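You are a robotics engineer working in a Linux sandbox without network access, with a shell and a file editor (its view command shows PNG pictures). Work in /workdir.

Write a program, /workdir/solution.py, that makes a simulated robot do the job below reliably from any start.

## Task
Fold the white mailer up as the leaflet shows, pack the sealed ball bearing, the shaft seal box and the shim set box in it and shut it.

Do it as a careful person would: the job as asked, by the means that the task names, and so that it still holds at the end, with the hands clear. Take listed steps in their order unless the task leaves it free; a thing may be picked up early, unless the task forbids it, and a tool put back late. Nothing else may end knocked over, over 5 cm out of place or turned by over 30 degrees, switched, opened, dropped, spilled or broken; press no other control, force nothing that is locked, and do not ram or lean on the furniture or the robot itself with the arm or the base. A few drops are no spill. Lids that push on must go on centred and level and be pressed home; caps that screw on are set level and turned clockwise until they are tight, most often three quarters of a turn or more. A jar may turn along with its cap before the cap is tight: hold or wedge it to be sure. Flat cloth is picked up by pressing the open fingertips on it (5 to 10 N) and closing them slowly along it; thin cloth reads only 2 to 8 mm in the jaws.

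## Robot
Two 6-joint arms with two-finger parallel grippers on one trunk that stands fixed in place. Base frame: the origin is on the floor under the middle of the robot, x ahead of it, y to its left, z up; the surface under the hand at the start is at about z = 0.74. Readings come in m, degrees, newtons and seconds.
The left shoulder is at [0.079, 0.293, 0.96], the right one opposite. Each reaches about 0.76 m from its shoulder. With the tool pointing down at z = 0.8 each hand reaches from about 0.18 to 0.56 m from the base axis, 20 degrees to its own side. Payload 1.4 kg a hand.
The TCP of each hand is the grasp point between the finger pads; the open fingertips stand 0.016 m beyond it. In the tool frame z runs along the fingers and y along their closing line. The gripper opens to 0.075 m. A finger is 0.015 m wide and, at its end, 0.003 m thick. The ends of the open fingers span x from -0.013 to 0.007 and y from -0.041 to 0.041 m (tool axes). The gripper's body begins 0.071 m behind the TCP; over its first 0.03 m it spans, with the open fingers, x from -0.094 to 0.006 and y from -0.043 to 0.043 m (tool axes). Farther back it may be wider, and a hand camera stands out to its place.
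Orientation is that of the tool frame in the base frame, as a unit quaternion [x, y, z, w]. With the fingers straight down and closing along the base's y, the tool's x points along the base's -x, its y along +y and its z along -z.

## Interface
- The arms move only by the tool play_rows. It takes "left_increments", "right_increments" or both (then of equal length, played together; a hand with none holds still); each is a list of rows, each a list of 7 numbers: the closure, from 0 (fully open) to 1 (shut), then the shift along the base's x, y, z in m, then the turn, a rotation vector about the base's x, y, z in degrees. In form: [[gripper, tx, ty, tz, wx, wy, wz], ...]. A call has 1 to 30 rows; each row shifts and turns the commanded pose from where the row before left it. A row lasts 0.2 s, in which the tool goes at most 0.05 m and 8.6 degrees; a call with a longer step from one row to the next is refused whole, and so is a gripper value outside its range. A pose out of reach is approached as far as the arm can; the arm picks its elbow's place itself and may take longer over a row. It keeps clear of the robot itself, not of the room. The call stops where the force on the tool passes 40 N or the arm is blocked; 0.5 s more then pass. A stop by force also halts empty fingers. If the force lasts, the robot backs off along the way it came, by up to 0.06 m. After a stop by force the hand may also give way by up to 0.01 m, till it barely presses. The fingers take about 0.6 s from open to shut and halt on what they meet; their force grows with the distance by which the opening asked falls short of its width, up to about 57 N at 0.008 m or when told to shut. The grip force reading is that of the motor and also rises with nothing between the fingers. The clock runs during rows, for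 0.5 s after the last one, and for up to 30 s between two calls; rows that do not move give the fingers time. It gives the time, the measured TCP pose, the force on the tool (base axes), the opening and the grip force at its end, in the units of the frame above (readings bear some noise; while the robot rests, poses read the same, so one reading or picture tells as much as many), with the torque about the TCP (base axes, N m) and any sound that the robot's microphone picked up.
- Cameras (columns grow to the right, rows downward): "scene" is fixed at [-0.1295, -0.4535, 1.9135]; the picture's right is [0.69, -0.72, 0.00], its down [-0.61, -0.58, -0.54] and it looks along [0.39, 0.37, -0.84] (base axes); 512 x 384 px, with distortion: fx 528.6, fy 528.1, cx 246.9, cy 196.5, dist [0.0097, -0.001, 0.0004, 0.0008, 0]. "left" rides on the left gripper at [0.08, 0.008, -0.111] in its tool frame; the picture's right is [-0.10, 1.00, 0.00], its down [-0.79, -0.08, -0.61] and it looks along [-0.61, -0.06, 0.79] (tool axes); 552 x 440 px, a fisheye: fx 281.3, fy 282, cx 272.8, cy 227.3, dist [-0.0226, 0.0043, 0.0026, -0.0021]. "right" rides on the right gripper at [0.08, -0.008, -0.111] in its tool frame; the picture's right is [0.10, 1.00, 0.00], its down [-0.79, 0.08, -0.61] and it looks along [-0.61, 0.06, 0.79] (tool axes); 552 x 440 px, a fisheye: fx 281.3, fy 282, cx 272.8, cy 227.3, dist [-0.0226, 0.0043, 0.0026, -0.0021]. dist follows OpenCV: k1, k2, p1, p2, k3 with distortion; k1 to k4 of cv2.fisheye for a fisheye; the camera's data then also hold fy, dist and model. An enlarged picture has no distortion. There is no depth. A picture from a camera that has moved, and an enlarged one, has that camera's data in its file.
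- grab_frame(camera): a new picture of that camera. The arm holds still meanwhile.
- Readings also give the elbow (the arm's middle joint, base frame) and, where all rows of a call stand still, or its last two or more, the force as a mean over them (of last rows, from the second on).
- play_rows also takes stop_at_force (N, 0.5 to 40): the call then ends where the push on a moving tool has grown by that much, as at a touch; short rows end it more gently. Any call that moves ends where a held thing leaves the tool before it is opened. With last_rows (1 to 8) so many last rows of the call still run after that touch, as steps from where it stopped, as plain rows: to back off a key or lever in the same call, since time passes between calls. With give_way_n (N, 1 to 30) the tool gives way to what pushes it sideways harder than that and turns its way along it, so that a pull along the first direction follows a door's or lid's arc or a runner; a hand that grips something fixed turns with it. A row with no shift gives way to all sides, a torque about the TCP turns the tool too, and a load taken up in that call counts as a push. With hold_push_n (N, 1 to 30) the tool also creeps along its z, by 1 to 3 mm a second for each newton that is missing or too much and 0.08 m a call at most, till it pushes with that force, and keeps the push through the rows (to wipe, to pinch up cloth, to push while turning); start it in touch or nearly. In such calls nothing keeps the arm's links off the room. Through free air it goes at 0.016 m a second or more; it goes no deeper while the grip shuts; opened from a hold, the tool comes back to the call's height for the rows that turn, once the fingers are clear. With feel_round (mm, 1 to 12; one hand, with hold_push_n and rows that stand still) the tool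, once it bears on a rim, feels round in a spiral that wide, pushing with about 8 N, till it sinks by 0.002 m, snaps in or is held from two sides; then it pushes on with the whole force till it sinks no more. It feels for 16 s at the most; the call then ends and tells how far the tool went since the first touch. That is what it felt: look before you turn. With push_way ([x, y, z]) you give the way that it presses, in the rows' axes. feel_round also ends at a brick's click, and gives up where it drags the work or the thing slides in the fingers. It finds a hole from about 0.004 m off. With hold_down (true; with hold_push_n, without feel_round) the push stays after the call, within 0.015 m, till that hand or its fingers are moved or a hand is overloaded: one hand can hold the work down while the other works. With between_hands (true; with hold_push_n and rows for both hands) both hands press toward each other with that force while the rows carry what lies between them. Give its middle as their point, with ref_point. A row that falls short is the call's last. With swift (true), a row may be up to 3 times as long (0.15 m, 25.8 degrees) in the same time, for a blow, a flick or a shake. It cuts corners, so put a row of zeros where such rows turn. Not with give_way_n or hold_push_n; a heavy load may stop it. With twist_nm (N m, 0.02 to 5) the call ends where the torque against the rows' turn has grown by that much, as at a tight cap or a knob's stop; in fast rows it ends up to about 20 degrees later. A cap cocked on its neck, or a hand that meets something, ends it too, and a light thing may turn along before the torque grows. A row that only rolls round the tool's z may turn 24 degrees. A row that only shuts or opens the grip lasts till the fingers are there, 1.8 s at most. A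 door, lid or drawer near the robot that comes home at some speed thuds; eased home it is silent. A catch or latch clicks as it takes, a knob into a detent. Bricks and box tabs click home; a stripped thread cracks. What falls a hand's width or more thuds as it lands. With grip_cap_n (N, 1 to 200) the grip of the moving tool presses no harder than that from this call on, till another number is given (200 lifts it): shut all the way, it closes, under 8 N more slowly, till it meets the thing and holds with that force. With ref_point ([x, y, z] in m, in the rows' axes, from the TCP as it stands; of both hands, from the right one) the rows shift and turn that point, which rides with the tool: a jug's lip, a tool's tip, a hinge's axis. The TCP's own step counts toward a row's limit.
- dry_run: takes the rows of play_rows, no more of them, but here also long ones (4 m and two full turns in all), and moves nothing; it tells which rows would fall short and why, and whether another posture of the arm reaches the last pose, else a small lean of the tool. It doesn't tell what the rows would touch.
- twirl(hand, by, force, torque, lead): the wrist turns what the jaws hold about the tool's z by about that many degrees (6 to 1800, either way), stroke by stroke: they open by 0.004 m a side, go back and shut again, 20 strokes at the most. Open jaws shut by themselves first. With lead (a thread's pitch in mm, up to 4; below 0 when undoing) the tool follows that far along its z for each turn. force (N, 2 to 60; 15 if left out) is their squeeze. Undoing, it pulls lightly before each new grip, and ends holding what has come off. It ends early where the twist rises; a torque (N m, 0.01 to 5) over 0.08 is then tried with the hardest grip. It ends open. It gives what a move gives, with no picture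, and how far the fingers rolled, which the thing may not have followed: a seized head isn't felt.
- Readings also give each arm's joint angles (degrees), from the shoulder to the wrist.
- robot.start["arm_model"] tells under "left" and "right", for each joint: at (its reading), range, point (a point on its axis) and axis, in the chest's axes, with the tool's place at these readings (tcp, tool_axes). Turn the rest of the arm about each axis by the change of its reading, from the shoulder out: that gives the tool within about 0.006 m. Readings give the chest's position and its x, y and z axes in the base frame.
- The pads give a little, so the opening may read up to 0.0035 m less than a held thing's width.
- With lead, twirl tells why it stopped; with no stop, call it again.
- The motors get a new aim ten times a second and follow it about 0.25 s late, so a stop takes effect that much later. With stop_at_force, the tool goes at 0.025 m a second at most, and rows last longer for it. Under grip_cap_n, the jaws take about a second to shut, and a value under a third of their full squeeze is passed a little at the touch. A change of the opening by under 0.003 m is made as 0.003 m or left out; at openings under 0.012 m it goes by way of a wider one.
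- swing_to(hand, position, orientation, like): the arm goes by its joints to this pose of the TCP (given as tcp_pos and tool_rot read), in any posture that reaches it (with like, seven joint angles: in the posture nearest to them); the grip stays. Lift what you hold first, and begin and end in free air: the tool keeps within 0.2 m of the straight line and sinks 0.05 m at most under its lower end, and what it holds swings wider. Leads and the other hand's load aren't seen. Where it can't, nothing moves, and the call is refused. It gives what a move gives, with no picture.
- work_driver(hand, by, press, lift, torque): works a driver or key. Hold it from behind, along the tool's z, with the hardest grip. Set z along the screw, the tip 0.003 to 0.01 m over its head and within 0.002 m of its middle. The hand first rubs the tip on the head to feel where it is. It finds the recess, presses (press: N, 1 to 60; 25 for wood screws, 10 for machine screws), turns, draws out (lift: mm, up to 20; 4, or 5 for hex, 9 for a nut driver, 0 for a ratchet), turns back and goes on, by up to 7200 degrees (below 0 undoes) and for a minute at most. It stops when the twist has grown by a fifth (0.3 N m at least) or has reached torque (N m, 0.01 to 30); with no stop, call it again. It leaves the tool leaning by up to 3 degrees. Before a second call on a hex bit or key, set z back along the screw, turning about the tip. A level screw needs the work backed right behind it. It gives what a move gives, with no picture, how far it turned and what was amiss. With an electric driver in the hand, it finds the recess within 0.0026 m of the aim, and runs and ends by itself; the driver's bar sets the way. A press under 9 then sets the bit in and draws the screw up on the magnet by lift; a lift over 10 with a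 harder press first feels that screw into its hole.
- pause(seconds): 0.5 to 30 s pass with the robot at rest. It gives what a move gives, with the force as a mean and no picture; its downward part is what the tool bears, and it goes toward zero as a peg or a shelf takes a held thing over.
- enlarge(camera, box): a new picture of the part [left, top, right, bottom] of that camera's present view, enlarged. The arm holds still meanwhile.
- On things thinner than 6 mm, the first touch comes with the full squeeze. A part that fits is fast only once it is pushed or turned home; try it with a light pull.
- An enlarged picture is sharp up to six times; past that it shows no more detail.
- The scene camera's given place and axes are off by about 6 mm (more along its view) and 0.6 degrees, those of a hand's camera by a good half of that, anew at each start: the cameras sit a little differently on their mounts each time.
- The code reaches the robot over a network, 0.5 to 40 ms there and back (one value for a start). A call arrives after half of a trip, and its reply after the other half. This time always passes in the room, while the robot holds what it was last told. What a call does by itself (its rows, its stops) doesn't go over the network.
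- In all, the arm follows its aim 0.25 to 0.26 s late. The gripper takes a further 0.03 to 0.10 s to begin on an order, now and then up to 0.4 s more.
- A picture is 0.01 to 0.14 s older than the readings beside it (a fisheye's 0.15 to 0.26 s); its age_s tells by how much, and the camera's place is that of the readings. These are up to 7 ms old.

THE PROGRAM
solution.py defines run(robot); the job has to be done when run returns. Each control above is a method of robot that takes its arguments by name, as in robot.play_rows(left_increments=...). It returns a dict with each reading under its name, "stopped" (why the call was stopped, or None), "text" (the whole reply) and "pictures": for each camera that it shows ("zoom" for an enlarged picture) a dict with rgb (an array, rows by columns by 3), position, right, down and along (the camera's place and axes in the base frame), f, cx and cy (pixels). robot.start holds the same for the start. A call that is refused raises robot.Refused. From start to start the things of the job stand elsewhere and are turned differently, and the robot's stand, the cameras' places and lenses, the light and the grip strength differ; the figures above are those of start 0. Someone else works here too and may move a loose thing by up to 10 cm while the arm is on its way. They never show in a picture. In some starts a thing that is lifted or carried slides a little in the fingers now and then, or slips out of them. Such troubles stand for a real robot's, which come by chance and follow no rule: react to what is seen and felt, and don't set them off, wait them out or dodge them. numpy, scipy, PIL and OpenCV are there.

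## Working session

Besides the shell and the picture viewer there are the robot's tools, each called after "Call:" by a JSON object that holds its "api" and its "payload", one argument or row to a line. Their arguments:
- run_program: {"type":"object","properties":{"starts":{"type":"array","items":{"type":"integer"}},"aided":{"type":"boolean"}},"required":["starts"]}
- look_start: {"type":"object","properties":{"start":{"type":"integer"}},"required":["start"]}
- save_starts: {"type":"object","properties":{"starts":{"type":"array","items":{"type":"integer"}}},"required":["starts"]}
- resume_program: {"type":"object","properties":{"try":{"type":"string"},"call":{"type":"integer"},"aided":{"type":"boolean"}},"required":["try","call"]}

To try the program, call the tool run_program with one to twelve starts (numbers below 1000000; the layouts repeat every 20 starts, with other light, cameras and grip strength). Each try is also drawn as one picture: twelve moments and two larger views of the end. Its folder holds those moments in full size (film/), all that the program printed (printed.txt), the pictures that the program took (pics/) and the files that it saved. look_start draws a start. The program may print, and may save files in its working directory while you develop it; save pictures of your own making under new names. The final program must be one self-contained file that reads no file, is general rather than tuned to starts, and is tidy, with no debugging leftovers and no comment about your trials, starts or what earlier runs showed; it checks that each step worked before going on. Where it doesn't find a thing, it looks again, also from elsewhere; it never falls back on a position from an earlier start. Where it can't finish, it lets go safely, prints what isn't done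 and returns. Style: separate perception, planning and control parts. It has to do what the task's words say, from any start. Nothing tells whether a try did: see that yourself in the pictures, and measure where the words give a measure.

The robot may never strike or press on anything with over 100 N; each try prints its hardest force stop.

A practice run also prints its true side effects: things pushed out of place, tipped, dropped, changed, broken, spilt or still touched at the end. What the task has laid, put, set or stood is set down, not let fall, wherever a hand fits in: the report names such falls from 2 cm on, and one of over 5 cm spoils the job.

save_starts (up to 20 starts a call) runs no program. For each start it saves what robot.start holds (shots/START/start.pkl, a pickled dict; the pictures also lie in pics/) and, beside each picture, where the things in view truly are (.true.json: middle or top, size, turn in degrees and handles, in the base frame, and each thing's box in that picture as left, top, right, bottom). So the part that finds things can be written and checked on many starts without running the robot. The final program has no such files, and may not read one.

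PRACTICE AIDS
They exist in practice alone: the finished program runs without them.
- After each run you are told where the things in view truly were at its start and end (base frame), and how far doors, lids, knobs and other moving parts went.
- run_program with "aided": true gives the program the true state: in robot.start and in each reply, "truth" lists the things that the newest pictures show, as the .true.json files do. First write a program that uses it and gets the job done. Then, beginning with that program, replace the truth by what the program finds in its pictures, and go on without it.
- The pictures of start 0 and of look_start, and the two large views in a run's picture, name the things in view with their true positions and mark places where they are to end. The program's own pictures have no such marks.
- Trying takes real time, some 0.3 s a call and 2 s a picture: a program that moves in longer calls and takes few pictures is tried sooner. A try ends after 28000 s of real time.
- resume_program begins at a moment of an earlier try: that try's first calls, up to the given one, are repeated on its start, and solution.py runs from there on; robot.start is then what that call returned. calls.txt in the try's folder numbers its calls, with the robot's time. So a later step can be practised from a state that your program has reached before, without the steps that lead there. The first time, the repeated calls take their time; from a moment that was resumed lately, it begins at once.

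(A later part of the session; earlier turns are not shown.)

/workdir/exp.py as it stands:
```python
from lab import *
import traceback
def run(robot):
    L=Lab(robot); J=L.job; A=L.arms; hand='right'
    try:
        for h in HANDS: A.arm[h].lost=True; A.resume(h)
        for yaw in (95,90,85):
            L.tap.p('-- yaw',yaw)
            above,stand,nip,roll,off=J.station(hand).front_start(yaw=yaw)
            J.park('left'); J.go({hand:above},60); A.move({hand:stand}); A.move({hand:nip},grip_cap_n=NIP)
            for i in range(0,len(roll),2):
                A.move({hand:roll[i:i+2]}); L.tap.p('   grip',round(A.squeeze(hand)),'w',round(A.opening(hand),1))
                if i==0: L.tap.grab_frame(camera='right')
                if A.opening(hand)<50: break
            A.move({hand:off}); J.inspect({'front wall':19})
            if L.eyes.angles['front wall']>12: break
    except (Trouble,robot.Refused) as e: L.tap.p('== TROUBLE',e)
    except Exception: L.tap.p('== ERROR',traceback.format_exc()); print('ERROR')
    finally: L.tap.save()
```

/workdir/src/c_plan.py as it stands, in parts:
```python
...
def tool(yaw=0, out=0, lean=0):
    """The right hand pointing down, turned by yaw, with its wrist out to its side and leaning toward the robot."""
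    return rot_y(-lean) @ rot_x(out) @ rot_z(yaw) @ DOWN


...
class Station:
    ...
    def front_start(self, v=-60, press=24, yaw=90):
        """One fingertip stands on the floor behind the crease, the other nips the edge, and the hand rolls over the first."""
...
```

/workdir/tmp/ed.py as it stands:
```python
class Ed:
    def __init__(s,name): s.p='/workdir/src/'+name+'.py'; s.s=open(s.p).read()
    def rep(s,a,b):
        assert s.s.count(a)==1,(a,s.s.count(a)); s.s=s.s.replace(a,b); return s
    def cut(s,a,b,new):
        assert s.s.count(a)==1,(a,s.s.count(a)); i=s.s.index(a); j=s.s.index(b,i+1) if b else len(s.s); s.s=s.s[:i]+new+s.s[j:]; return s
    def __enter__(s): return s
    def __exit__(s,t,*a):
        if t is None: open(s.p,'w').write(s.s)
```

```bash
cd /workdir && cat src/d_arms.py src/e_eyes.py && cat exp_plain.py stub.py build.sh
```

```text
# ======================================================================================
# Control
# ======================================================================================


class Trouble(Exception):
    """A step that did not work and cannot be mended."""


class Arm:
    """What one arm is asked to do, and the corrections that make it do so."""

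    def __init__(self, hand, start):
        self.hand = hand
        self.chain = Chain(start["arm_model"][hand], np.array(start["chest position"]))
        self.errors = Errors(self.chain)
        self.gap = OPEN
        self.lost = False
        self.restart(start)

    def restart(self, reply):
        """Takes up the arm where it stands."""
        self.q = read_joints(reply, self.hand)
        self.command = read_pose(reply, self.hand)
        self.side = np.zeros(6)
        self.trim = np.zeros(6)
        self.load = NO_LOAD
        self.trail = []

    def rewind(self, command, q, load, gap):
        """Takes up the arm at a row that it could not quite reach."""
        self.command, self.q, self.load, self.gap, self.lost = command, q, load, gap, True

    def true_pose(self, q):
        return self.errors.true_pose(q, self.chain.sag(q, self.load))

    def joints_for(self, goal, near, load=NO_LOAD):
        return self.errors.joints_for(goal, near, self.chain.sag(near, load))

    def give(self, load):
        """How far a load would move the free hand."""
        jac = self.chain.jacobian(self.q)[1]
        return jac[:3] @ (jac.T @ load * (1 / STIFFNESS + FLEX))

    def step_to(self, q, load):
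        """The commands that bring the joints to q against their friction, with a load on the tool."""
        side = np.clip(self.side + (q - self.q) / np.radians(0.15), -1, 1)
        self.trim = self.trim * (1 - abs(side - self.side) / 3)
        self.q, self.load, self.side = q, load, side
        weight, work = self.chain.torques(q, load)
        aim = q + (FRICTION + GEAR_FRICTION * abs(weight - work)) * side - DROOP * weight + self.trim + work / STIFFNESS
        goal = self.chain.forward(np.clip(aim, self.chain.limits[:, 0] + 0.01, self.chain.limits[:, 1] - 0.01))
        distance, angle = apart(self.command, goal)
        count = int(max(distance / 0.048, angle / 8.4)) + 1
        start, rows = self.command, []
        for i in range(count):
            aim = blend(start, goal, (i + 1) / count)
            turn = np.degrees(log_rot(aim[:3, :3] @ self.command[:3, :3].T))
            rows.append([np.clip(1 - self.gap / OPEN, 0, 1), *(aim[:3, 3] - self.command[:3, 3]), *turn])
            self.command = aim
            self.trail.append((aim, q, load, self.gap))
        return rows

    def rows_for(self, ways):
        rows = []
        for way in ways:
            start, q, gap, load = self.true_pose(self.q), self.q, self.gap, self.load
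            goal = start if way.pose is None else way.pose
            new_gap = gap if way.gap is None else way.gap
            new_load = load if way.load is None else way.load
            distance, angle = apart(start, goal)
            count = int(np.ceil(max(distance / (way.step * MM), angle / 6.5, way.rows, 1) - 0.05))
            if way.free:
                end = self.joints_for(goal, self.seed_for(goal))[0]
                count = max(count, int(np.ceil(abs(end - q).max() / np.radians(6.5))))
            for i in range(1, count + 1):
                t = i / count
                self.gap = gap + (new_gap - gap) * t
                share = load + (new_load - load) * t
                if way.free:
                    self.trim = self.trim * (1 - t)
                    joints = q + (end - q) * t
                else:
                    joints = self.joints_for(blend(start, goal, t), self.q, share)[0]
                rows += self.step_to(joints, share)
        return rows

    def retrace(self, trail):
        """The rows that take up the rest of a path that was cut short."""
        rows = []
        for _, q, load, self.gap in trail:
            rows += self.step_to(q, load)
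        return rows

    def strain(self, goal):
        """How ill a pose suits the arm: out of reach, near a joint's end, or with the camera at the robot's plank."""
        q, miss = self.joints_for(goal, self.seed_for(goal))
        room = np.degrees(np.minimum(q - self.chain.limits[:, 0], self.chain.limits[:, 1] - q))
        plank = apply(goal, [[0.096, 0, -0.124], [-0.094, 0, -0.088]])[:, 0].min() < 0.18
        stretch = np.maximum(0, 1 - room[2] / 35)
        return miss / MM + np.maximum(0, 1 - room / 15).sum() + stretch + abs(q[5]) / 10 + 10 * plank

    def seed_for(self, goal):
        """The posture from which the goal is reached best."""
        seeds = [np.r_[self.chain.home[:5], roll] for roll in np.radians([-80, 0, 80])]
        return min((self.chain.solve(goal, seed) for seed in seeds), key=lambda found: round(found[1], 4))[0]


class Arms:
    """Moves both arms along paths of true poses."""

    def __init__(self, robot):
        self.robot = robot
        self.reply = robot.start
        self.clicks = 0
        self.arm = {hand: Arm(hand, robot.start) for hand in HANDS}

    def where(self, hand):
        return self.arm[hand].true_pose(read_joints(self.reply, hand))

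    def aim(self, hand):
        return self.arm[hand].true_pose(self.arm[hand].q)

    def opening(self, hand):
        return self.reply[hand + "_gripper_width"] / MM

    def squeeze(self, hand):
        return self.reply[hand + "_grasp_force"]

    def move(self, paths, **options):
        """Plays a list of ways for each hand, both at once."""
        return self.play({hand: self.arm[hand].rows_for(ways) for hand, ways in paths.items()}, **options)

    def play(self, rows, carrying=False, **options):
        """Plays rows, and tells whether all of them ran.

        It goes on after a row that falls a little short, and, unless a part is carried, after card has left the jaws."""
        count = max(len(part) for part in rows.values())
        trails = {hand: self.arm[hand].trail[-len(part):] for hand, part in rows.items()}
        for hand, part in rows.items():
            self.arm[hand].trail = []
            part += [[part[-1][0], 0, 0, 0, 0, 0, 0]] * (count - len(part))
        for first in range(0, count, 30):
            chunk = {hand + "_increments": [[float(x) for x in row] for row in part[first:first + 30]]
                     for hand, part in rows.items()}
            self.reply = self.robot.play_rows(**chunk, **options)
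            self.clicks += str(self.reply.get("heard")).count("click")
            short = re.search(r"out of reach.*?row (\d+)(?:.*?short by ([\d.]+) m)?", self.reply["text"])
            if self.reply["stopped"]:
                row = re.search(r"row (\d+)", self.reply["text"])
                done = min(first + (int(row[1]) if row else 30), count - 1)
                for arm in self.arm.values():
                    arm.restart(self.reply)
                    arm.lost = True
                go_on = not carrying and "left the tool" in self.reply["stopped"]
            elif short:
                done = first + int(short[1])
                for hand, trail in trails.items():
                    self.arm[hand].rewind(*trail[min(done, len(trail)) - 1])
                go_on = float(short[2] or 1) < 0.01
            else:
                continue
            if not go_on or done == count:
                return go_on
            return self.play({hand: self.arm[hand].retrace(trail[min(done, len(trail) - 1):]) for hand, trail in trails.items()},
                             carrying=carrying, **options)
        return True

    def follow(self, hand, ways, chunk=3, hold=0):
        """Plays a path against creases in short calls, and holds its end for some seconds.

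        While the hand lags, the planned load is scaled up and the aim runs ahead; far behind, the path waits."""
        effort, lead, ahead = 1.0, 0.0, Z
        places = [apply(p, np.array(TIP) * MM) for p in [self.aim(hand)] + [way.pose for way in ways]]
        legs = []
        for way, step in zip(ways, np.diff(places, axis=0)):
            ahead = unit(step) if np.linalg.norm(step) > 0.5 * MM else ahead
            legs.append((way, ahead))
        parts = [legs[i:i + chunk] for i in range(0, len(legs), chunk)]
        for part in parts + [[(ways[-1]._replace(rows=7), ahead)]] * round(hold / 2):
            for _ in range(4):
                aims = [way._replace(pose=pose(place=lead * MM * ahead) @ way.pose, load=way.load * effort) for way, ahead in part]
                if not self.move({hand: aims}):
                    return False
                way, ahead = part[-1]
                lag = apply(way.pose - self.where(hand), np.array(TIP) * MM) @ ahead / MM
                swing = 0.3 * self.arm[hand].give(way.load) @ ahead / MM
                gain = 0.6 * lag / (swing ** 2 + 3 ** 2)
                effort = np.clip(effort + gain * 0.3 * swing, 0.5, 2.2)
                lead = np.clip(lead + gain * 3 ** 2, -10, 12)
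                part = [(way._replace(rows=2), ahead)]
                if lag < 9:
                    break
            else:
                return False
        return True

    def track(self, hand, ways, axes):
        """Plays a path whose loads are guesses, and tells whether the fingertips stayed near it.

        Along some axes the loads are corrected by what the fingertips miss."""
        arm, more = self.arm[hand], np.zeros(6)
        for first in range(0, len(ways), 2):
            self.move({hand: [way._replace(load=way.load + more) for way in ways[first:first + 2]]})
            miss = apply(self.aim(hand) - self.where(hand), np.array(TIP) * MM)
            if np.linalg.norm(miss) > 27 * MM:
                return False
            give = np.column_stack([arm.give(load) for load in np.eye(6)[axes]])
            more[axes] = np.clip(more[axes] + 0.6 * np.linalg.solve(give[axes], miss[axes]), -7, 7)
        return True

    def resume(self, hand):
        """Makes the command of a free hand known again after a call was cut short."""
        arm = self.arm[hand]
        if not arm.lost:
            return
        standing = self.reply
        try:
            self.reply = self.robot.swing_to(hand=hand, position=standing[hand + "_tcp_pos"],
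                                             orientation=standing[hand + "_tool_rot"], like=standing[hand + "_joint angles"])
        except self.robot.Refused:
            return
        arm.restart(standing)
        arm.lost = False

    def settle(self, *hands, within=1.5):
        """Trims the joints of free hands till they stand where they are meant to."""
        for _ in range(3):
            rows = {}
            for hand in hands:
                arm = self.arm[hand]
                if np.linalg.norm(apply(self.where(hand) - self.aim(hand), np.array(TIP) * MM)) < within * MM:
                    continue
                miss = arm.q - read_joints(self.reply, hand)
                off = abs(miss) >= np.radians(0.17)
                pulling = np.sign(miss) * arm.side > 0.99
                arm.trim = arm.trim + np.where(off, miss * np.where(pulling, 0.9, 0.3), 0)
                arm.side = np.where(off, np.sign(miss), arm.side)
                rows[hand] = arm.step_to(arm.q, arm.load) + arm.step_to(arm.q, arm.load)
            if not rows:
                return
            self.play(rows)

    def wait(self, seconds):
        self.reply = self.robot.pause(seconds=seconds)


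class Eyes:
    """What is known of the mailer, the parts and the table, kept up to date with the hand cameras."""

    def __init__(self, arms):
        self.arms = arms
        self.white = {}
        self.frame = None
        self.angles = {name: 0.0 for name in PANELS if name != "floor"}
        self.parts = {}
        self.packed = set()
        self.table = None
        self.views = []

    def shoot(self, hand):
        picture = self.arms.robot.grab_frame(camera=hand)["pictures"][hand]
        arm, q = self.arms.arm[hand], read_joints(self.arms.reply, hand)
        self.white.setdefault(hand, white_of(picture))
        return Shot(hand, q, arm.chain.sag(q), View(picture, inverse(arm.chain.forward(q)) @ camera_pose(picture), self.white[hand]))

    def view(self, shot):
        """A picture, placed where the camera truly was."""
        errors = self.arms.arm[shot.hand].errors
        return shot.lens.placed(errors.true_pose(shot.q, shot.sag) @ shot.lens.place @ errors.camera)

    def sight_blank(self, shot):
        """Where a camera sees the flat blank, in its own frame, or None."""
        view = self.view(shot)
        best = max((fit([view], frame, {}, {}, (0.01, 0.01), (20, 4), (30, 20, 14, 9, 5, 3, 2))
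                    for frame in (find_blank(view), self.frame) if frame is not None), key=lambda found: found.matched)
        if best.matched < 90 or best.spread[3:6].max() > 2.5:
            return None
        blank = inverse(best.views[0].place) @ best.frame
        if self.frame is None:
            self.frame = view.place @ blank
        return blank

    def learn(self, sightings):
        """Corrects both arms by pictures with the blank in them, maps the table, and tells whether the pictures agree."""
        seen = [(shot, blank) for shot, blank in sightings if blank is not None]
        if any(sum(shot.hand == hand for shot, _ in seen) < 5 for hand in HANDS):
            return False
        errors, self.frame, scatter = calibrate({hand: arm.chain for hand, arm in self.arms.arm.items()}, seen, self.frame)
        if scatter > 2:
            return False
        for hand in HANDS:
            self.arms.arm[hand].errors = errors[hand]
        views = [self.view(shot) for shot, _ in sightings]
        self.table = bare_table(views) | under_blank(self.frame, 8)
        for part in PARTS:
            if self.sight(part, views):
                self.table |= under_part(part, self.parts[part], 12)
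        return True

    def look(self, expect):
        """Updates the mailer and the parts from new pictures, and tells whether they showed the mailer.

        expect holds the angles that the last step should have left."""
        views = [self.view(self.shoot(hand)) for hand in HANDS]
        found = read_mailer(views, self.frame, self.angles, expect)
        frame = self.frame
        for _ in range(3):
            if merit(found) < 0.25:
                frame = find_mailer(views, frame, {**self.angles, **expect})
                found = max(found, read_mailer(views, frame, self.angles, expect), key=merit)
        if merit(found) < 0.2 or found.matched < 120 or found.spread[:2].max() > 2.5:
            return False
        self.frame, self.angles, self.views = found.frame, found.angles, found.views
        for part in PARTS:
            if part not in self.packed:
                self.sight(part, views)
        return True

    def sight(self, part, views):
        """Notes where a part lies if a picture shows all of it, and tells whether one does."""
        place, score = max((find_part(view, part) for view in views), key=lambda found: found[1])
        if score > 0.72:
            self.parts[part] = place
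        return score > 0.72

    def others(self, part):
        """The plots of the table on which the other parts lie."""
        plots = np.zeros(GROUND.shape[:2], bool)
        for other, place in self.parts.items():
            if other != part:
                plots |= under_part(other, place, 0)
        return plots

    def askew(self, part):
        """How far a part sits from the middle of the jaws that carry it."""
        foot = apply(self.arms.where(part.hand), np.array(TIP) * MM) - GRIP_HEIGHT * MM * Z
        place, score = find_part(self.view(self.shoot(part.hand)), part, foot[2])
        return np.clip(place[:3, 3] - foot, -12 * MM, 12 * MM) if score > 0.72 else 0 * Z

    def uncovered(self):
        """Whether the hands that stand over the mailer see the parts' colours in it. Purple is in the lid's print too."""
        inside = apply(self.frame, np.mgrid[-50:51:3, -80:81:3, 18:19].reshape(3, -1).T * MM)
        views = [self.view(self.shoot(hand)) for hand in HANDS]
        return sum(read_at(view.tinted(colour), view.project(inside)).sum() for view in views for colour in ("yellow", "blue")) > 100

    def in_box(self, part):
        """Whether the hand that stands over the mailer sees its part inside."""
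        place, score = find_part(self.view(self.shoot(part.hand)), part, TABLE + CARD * MM)
        return score > 0.4 and (abs(apply(inverse(self.frame), place[:3, 3])[:2]) < (50 * MM, 80 * MM)).all()
from lab import *
import traceback
UPTO=None; WATCH={}
def run(robot):
    L=Lab(robot)
    try:
        if L.tap.resumed:
            for h in HANDS: L.arms.arm[h].lost=True; L.arms.resume(h)
        for n,f in L.job.steps():
            L.watch=WATCH.get(n); L.stage(n,f)
            if n==UPTO: return
        L.job.withdraw(); L.arms.wait(20); L.tap.grab_frame(camera='scene'); L.tap.p('== END',L.tap.angles())
    except (Trouble,robot.Refused) as e: L.tap.p('== TROUBLE',e); print('TROUBLE',e)
    except Exception: L.tap.p('== ERROR',traceback.format_exc()); print('ERROR')
    finally: L.tap.save()
import sys; sys.path.insert(0,'/workdir'); from exp import run
#!/bin/sh
# builds the single file from src/
cd /workdir && cat src/[a-z]_*.py > "${1:-solution.py}" && python3 -m py_compile "${1:-solution.py}" && wc -l "${1:-solution.py}"
```

```bash
cd /workdir && cat lab.py && cat tmp/lock.py tmp/roll.py
```

```text
"""dev harness: loads src/ parts, adds truth-based eyes, logging, checkpoints"""
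import sys,glob,pickle,os,time,copy,inspect
sys.path.insert(0,'/workdir')
for _f in sorted(glob.glob('/workdir/src/[a-z]_*.py')): exec(compile(open(_f).read(),_f,'exec'),globals())
import dev
np.set_printoptions(precision=0,suppress=True,linewidth=170,floatmode='fixed')
AB=lambda n:''.join(w[0] for w in n.split()).upper()
class Tap:
    """wraps the robot: counts calls, logs notes and pictures"""
    def __init__(s,robot,out=None):
        s.robot=robot; s.Refused=robot.Refused; s.start=dict(robot.start); s.n=0; s.log=[]; s.truth={}; s.sim=bool(robot.start.get('sim')); s.tag=''; s.last=s.start; s.probe=None
        s.f=out or (sys.stdout if s.sim else open('log.txt','w')); s.resumed=s.start['time']>1 and not s.sim; s.seen={}; s.looks=[]
        s.upd(s.start)
    def p(s,*a): print(*a,file=s.f,flush=True)
    def upd(s,r):
        for t in r.get('truth') or []:
            n=t['name'].replace('white mailer ','').replace('tuck flap','tuck'); s.truth[n]=t
    def __getattr__(s,name):
        if name.startswith('__'): raise AttributeError(name)
        def call(**k):
            r=getattr(s.robot,name)(**k); s.n+=1; s.upd(r); lite={a:b for a,b in r.items() if a not in('pictures','truth')}
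            if name in('grab_frame','enlarge'): s.log.append(('pic',k['camera'],dict(list(r['pictures'].values())[0]),r.get('truth'),s.last,s.tag))
            elif name!='dry_run':
                s.last=lite; s.log.append(('move',lite,name,s.tag,k,s.probe() if s.probe else None))
                note=[x for x in r['text'].split('\n') if x and not x.startswith(('left_','right_','chest','time')) and 'allow a turn' not in x and 'stops so far' not in x]
                if note or r['stopped']: s.p('  NOTE',s.n,str(note)[:200],[(a,b) for a,b in r.items() if not a.startswith(('left','right','chest','time','text','stopped','pictures','truth'))])
            return r
        return call
    def angles(s,before=None):
        if 'white mailer' not in s.truth: return ''
        t=s.truth['white mailer']; now={AB(n):round(x['now']) for n,x in sorted(s.truth.items()) if 'now' in x}
        now['box']=f"{t['centre'][0]*1e3:.0f},{t['centre'][1]*1e3:.0f},{t['centre'][2]*1e3-741:.0f},y{(t['yaw']+270)%360-180:.0f},t{t['tilt']:.0f}"
        if 'left back ear' in s.truth: now['ez']=f"{(s.truth['left back ear']['centre'][2]-t['centre'][2])*1e3:.0f}"
        for n in ('sealed ball bearing','shaft seal box','shim set box'):
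            if n in s.truth:
                p=apply(inverse(dev.box_frame(s.truth)),s.truth[n]['centre'])/MM
                if abs(p[0])<70 and abs(p[1])<100: now[n.split()[1]]=f"{p[0]:.0f},{p[1]:.0f},{p[2]:.0f}"
        old=before if before is not None else {}
        ch={k:v for k,v in now.items() if (v!=old.get(k) if isinstance(v,str) else abs(v-old.get(k,0))>1.5)}; old.update(ch)
        return ' '.join(f'{k}={v}' for k,v in ch.items())
    def save(s):
        if s.sim:
            ims=[]
            for l in s.log:
                if l[0]=='pic' and l[2]['rgb'] is not None: im=l[2]['rgb'].copy(); cv2.putText(im,l[5],(4,16),0,.5,(255,255,0),1); ims.append(im)
            if ims: dev.montage(ims[::max(1,-(-len(ims)//12))][-12:],4,'/workdir/tmp/a.png',.85)
        else: pickle.dump((s.start,s.log),open('log.pkl','wb')); pickle.dump(s.looks,open('looks.pkl','wb'))
_jf=Arm.joints_for; WORST={}
def _jf2(s,*a):
    q,m=_jf(s,*a)
    if m>1.5e-3 and m>WORST.get(s.hand,(0,))[0]: WORST[s.hand]=(round(float(m),3),np.degrees(q).round().astype(int).tolist())
    return q,m
Arm.joints_for=_jf2
LASTFIT=[None]; _merit=merit
def merit(found):
    LASTFIT[0]=found; return _merit(found)
class Lab:
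    """runs the steps of the Job with per-call logging and checkpoints"""
    def __init__(s,robot,out=None):
        s.tap=Tap(robot,out); s.arms=Arms(s.tap); s.done=[]; s.shown={}; s.watch=None
        s.no=int(os.getcwd().split('start')[-1].split('_')[0])
        s.eyes=Eyes(s.arms); s.job=Job(s.arms,s.eyes)
        if s.tap.resumed:
            c=pickle.load(open(s.nearest(s.tap.start),'rb')); s.restore(c); s.tap.upd(s.tap.start)
        s.tap.probe=lambda:{h:{k:copy.deepcopy(v) for k,v in s.arms.arm[h].__dict__.items() if k not in('chain','trail','errors')} for h in HANDS}
        play=s.arms.play; look=s.eyes.look; sight=s.eyes.sight; learn=s.eyes.learn
        def logged(rows,**k):
            ok=play(rows,**k); st=inspect.stack(0); fr=[f for f in st if f.filename.endswith(('_job.py','exp.py','solution.py'))]
            if not any(f.function=='settle' for f in st[:3]): s.see(f'{fr[0].function}:{fr[0].lineno}'+''.join(f" x{f.frame.f_locals['effort']:.1f}{f.frame.f_locals['lead']:+.0f}" for f in st if f.function=='follow') if fr else '',list(rows),[f.function for f in fr])
            return ok
        def looked(*a,**k):
            t=time.process_time(); before=(s.eyes.frame,dict(s.eyes.angles),a,k); ok=look(*a,**k); f=LASTFIT[0]; T=s.tap.truth
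            s.tap.looks.append((s.tap.n,before,[v.place for v in f.views],{h:s.arms.arm[h].errors for h in HANDS},dict(s.eyes.white)))
            d=inverse(dev.box_frame(T))@f.frame if 'white mailer' in T else np.eye(4)
            s.tap.p(f'  LOOK[{s.tap.n}] {ok} m{f.matched} q{merit(f):.2f} at {f.frame[0,3]*1e3:.0f},{f.frame[1,3]*1e3:.0f},y{heading(f.frame):.0f} off {d[0,3]*1e3:.0f},{d[1,3]*1e3:.0f},y{heading(d):.1f}',' '.join(f"{AB(n)}={x:.0f}/{T.get(n,{}).get('now',0):.0f}" for n,x in f.angles.items() if (T and abs(x-T.get(n,{}).get('now',0))>3) or (a and n in a[0])),f'{time.process_time()-t:.1f}s')
            return ok
        def sighted(part,views):
            ok=sight(part,views); caller=inspect.stack(0)[1].function
            if caller!='look':
                P,sc=max((find_part(v,part) for v in views),key=lambda f:f[1]); t=s.tap.truth.get(part.name)
                s.tap.p(f'  SIGHT[{s.tap.n}] {caller} {part.colour} {sc:.2f}',*([P[:2,3]/MM,round(heading(P))] if P is not None else []),*(['truth',np.array(t['centre'])/MM,t['yaw']] if t else []))
            return ok
        def learned(sightings):
            ok=learn(sightings); f=s.eyes.frame
            s.tap.p(f'  LEARN[{s.tap.n}] {ok}',''.join('.x'[b is None] for _,b in sightings),*([f[:2,3]/MM,round(heading(f))] if f is not None else []),s.tap.angles(s.shown)); return ok
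        askew=s.eyes.askew; in_box=s.eyes.in_box; G=globals(); fp=G['find_part']; last=[None]
        def found(*a): last[0]=fp(*a); return last[0]
        G['find_part']=found
        def askewed(part):
            d=askew(part); s.tap.p(f'  ASKEW[{s.tap.n}] {part.colour} {last[0][1]:.2f}',s.eyes.frame[:3,:3].T@d/MM); return d
        def boxed(part):
            ok=in_box(part); P=last[0][0]; s.tap.p(f'  INBOX[{s.tap.n}] {part.colour} {ok} {last[0][1]:.2f}',P is not None and apply(inverse(s.eyes.frame),P[:3,3])/MM,s.tap.angles(s.shown)); return ok
        s.eyes.askew=askewed; s.eyes.in_box=boxed
        s.arms.play=logged; s.eyes.look=looked; s.eyes.sight=sighted; s.eyes.learn=learned
    def key(s,r): return '%.1f_%d'%(r['time'],abs(round(1e3*(r['left_tcp_pos'][0]+3*r['right_tcp_pos'][1]))))
    def nearest(s,r):
        t,k=map(float,s.key(r).split('_')); far=lambda f:(lambda a:abs(float(a[1])-t)*10+abs(float(a[2])-k))(os.path.basename(f)[:-4].split('_'))
        return min(glob.glob(f'/workdir/ck/{s.no}_*_*.pkl'),key=lambda f:(round(far(f)/3),-os.path.getmtime(f)))
    def state(s): return dict(arms={h:{k:v for k,v in s.arms.arm[h].__dict__.items() if k!='chain'} for h in HANDS},done=list(s.done),truth=s.tap.truth,n=s.tap.n,reply=s.tap.last,clicks=s.arms.clicks,eyes={k:v for k,v in s.eyes.__dict__.items() if k not in('arms','look','sight','learn','askew','in_box','uncovered','last','views')})
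    def restore(s,c):
        for h in HANDS: s.arms.arm[h].__dict__.update(c['arms'][h])
        s.done=c['done']; s.tap.truth=c['truth']; s.tap.n=s.tap.start['n0']=c['n']; s.arms.reply=c['reply']; s.eyes.__dict__.update(c['eyes'])
    def see(s,tag,hands,fns):
        s.tap.tag=tag; a=s.arms; t=lambda P:apply(inverse(s.eyes.frame)@P,np.array(TIP)*MM)/MM; fn=fns[0] if fns else ''; moving=fn in('travel','let_go','hold','survey')
        if s.eyes.frame is None or (any(f in('survey','inspect','let_go','park') for f in fns[:2]) and not WORST): return
        if s.watch and not moving: s.tap.grab_frame(camera={'other':OTHER[hands[0]],'own':hands[0]}.get(s.watch,s.watch))
        i=lambda v:','.join(f'{x:.0f}' for x in v+.001)
        s.tap.p(f"[{s.tap.n}] {tag if not moving else fn} "+' '.join(f"{h[0]}({i(t(a.where(h)))}) e({i(t(a.where(h))-t(a.aim(h)))}) w{a.opening(h):.{int(fn in('stroke','turn_down'))}f}"+(f' g{a.squeeze(h):.0f}' if fn=='stroke' else '') for h in hands)+' '+s.tap.angles(s.shown)+(f' REACH {WORST}' if WORST else ''))
        WORST.clear()
    def stage(s,name,fn):
        if name in s.done: return
        s.tap.p('--',name); fn(); s.done.append(name); s.tap.tag=name+' end'; os.makedirs('/workdir/ck',exist_ok=True)
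        s.arms.wait(.5); pickle.dump(s.state(),open(f"/workdir/ck/{s.no}_{s.key(s.arms.reply)}.pkl",'wb'))
        s.tap.p(f'== {name}: call {s.tap.n} t={s.arms.reply["time"]:.0f}',s.tap.angles())
import re,glob,sys
for d in sorted(sum((glob.glob(f'/workdir/runs/{r}_*') for r in sys.argv[1:]),[])):
    try: L=open(d+'/log.txt').read().split('\n')
    except: continue
    st={}; S=None; out=[]; prev=None; click=False
    for l in L:
        for kk,v in re.findall(r'\b([LR](?:IW|WT|OW|BE|FE)|BW|FW)=(-?\d+)(?![/\d])',l): st[kk]=int(v)
        if l.startswith('-- fold the') and 'wall' in l and ('left' in l or 'right' in l): S=l[12].upper(); out.append([d[-11:].replace('start','')+l[12]]); mx=0; k=0; live=True
        if S is None or not live: continue
        if 'click' in l: click=True; continue
        m=re.match(r'\[(\d+)\] (\w+):(\d+)( x[\d.]+[-+]\d+)? ([lr])\((-?\d+),(-?\d+),(-?\d+)\) e\((.*?)\) w([\d.]+)(?: g(\d+))?',l)
        if l.startswith('==') or (m and m[2]=='drop_card'): live=False; continue
        if not m or m[1]==prev or m[5].upper()!=S: continue
        prev=m[1]
        if m[2]=='turn_down' and m[4]: mx=max(mx,st.get(S+'WT',0))
        elif m[2]=='turn_down': out[-1].append(f"max{mx} home:{st[S+'WT']}/{st[S+'IW']} z{m[8]} w{m[10]}"+'!'*click); click=False; k=0
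        elif m[2]=='stroke':
            k+=1
            if k%3==2: out[-1].append(f"| z{m[8]} w{m[10]}g{m[11]}"+'!'*click); click=False
            if k%3==0: out[-1].append(f">{m[8]} w{m[10]}g{m[11]} {st[S+'WT']}"+'!'*click); click=False
    for o in out: print(' '.join(o))
import re,glob,sys
def rolls(d):
    L=open(d+'/log.txt').read().split('\n'); st={}; S=None; out=[]
    for l in L:
        for k,v in re.findall(r'\b([LR](?:IW|WT|OW|BE|FE)|BW|FW)=(-?\d+)(?![/\d])',l): st[k]=int(v)
        if l.startswith('-- fold the') and 'wall' in l and ('left' in l or 'right' in l): S=l[12].upper(); out.append([d.split('start')[1]+l[12]]); live=True; prev=None
        if S is None or not live: continue
        m=re.match(r'\[(\d+)\] (\w+):(\d+)( x[\d.]+[-+]\d+)? ([lr])\((-?\d+),(-?\d+),(-?\d+)\) e\((.*?)\) w([\d.]+)',l)
        if m and m[2] in('stroke','drop_card') or l.startswith('=='): live=False; continue
        if m and m[2] in('roll_side','turn_down') and m[1]!=prev and st.get(S+'OW',0)>60:
            prev=m[1]; e=m[9].replace('-0','0').split(',')
            out[-1].append(f"{st[S+'OW']},{st.get(S+'WT',0)},{st.get(S+'IW',0)}"+(f"({abs(int(m[7]))},{m[8]} e{e[2]})" if m[5].upper()==S else f"[BW{st['BW']} FW{st['FW']}]"))
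    return out
for a in sys.argv[1:]:
    r,s=a.split(':')
    for o in rolls(f'/workdir/runs/{r}_start{s[:-1]}'):
        if o[0][-1]==s[-1]: print(' '.join(o))
```

```bash
cd /workdir && python3 - <<'E'
import sys; sys.path.insert(0,'tmp')
from ed import Ed
with Ed('c_plan') as e:
    e.rep("def front_start(self, v=-60, press=24, yaw=90):","def front_start(self, v=-60, press=24):")
    e.rep("tool(yaw, 8, lean), effort","tool(90, 8, lean), effort")
E
cp exp_plain.py exp.py; cp stub.py solution.py; rm -rf src_072; cp -r src src_072; time python3 tmp/fuzz.py 0 1 0 | tail -5; df -h /workdir | tail -1
```

```text
The mailer is packed and shut.
0 322 calls 794 s 7
The mailer is packed and shut.
1 322 calls 798 s 7
/dev/vda        252G  2.8G   79G   4% /
real	0m15.076s
user	0m14.514s
sys	0m0.320s
```

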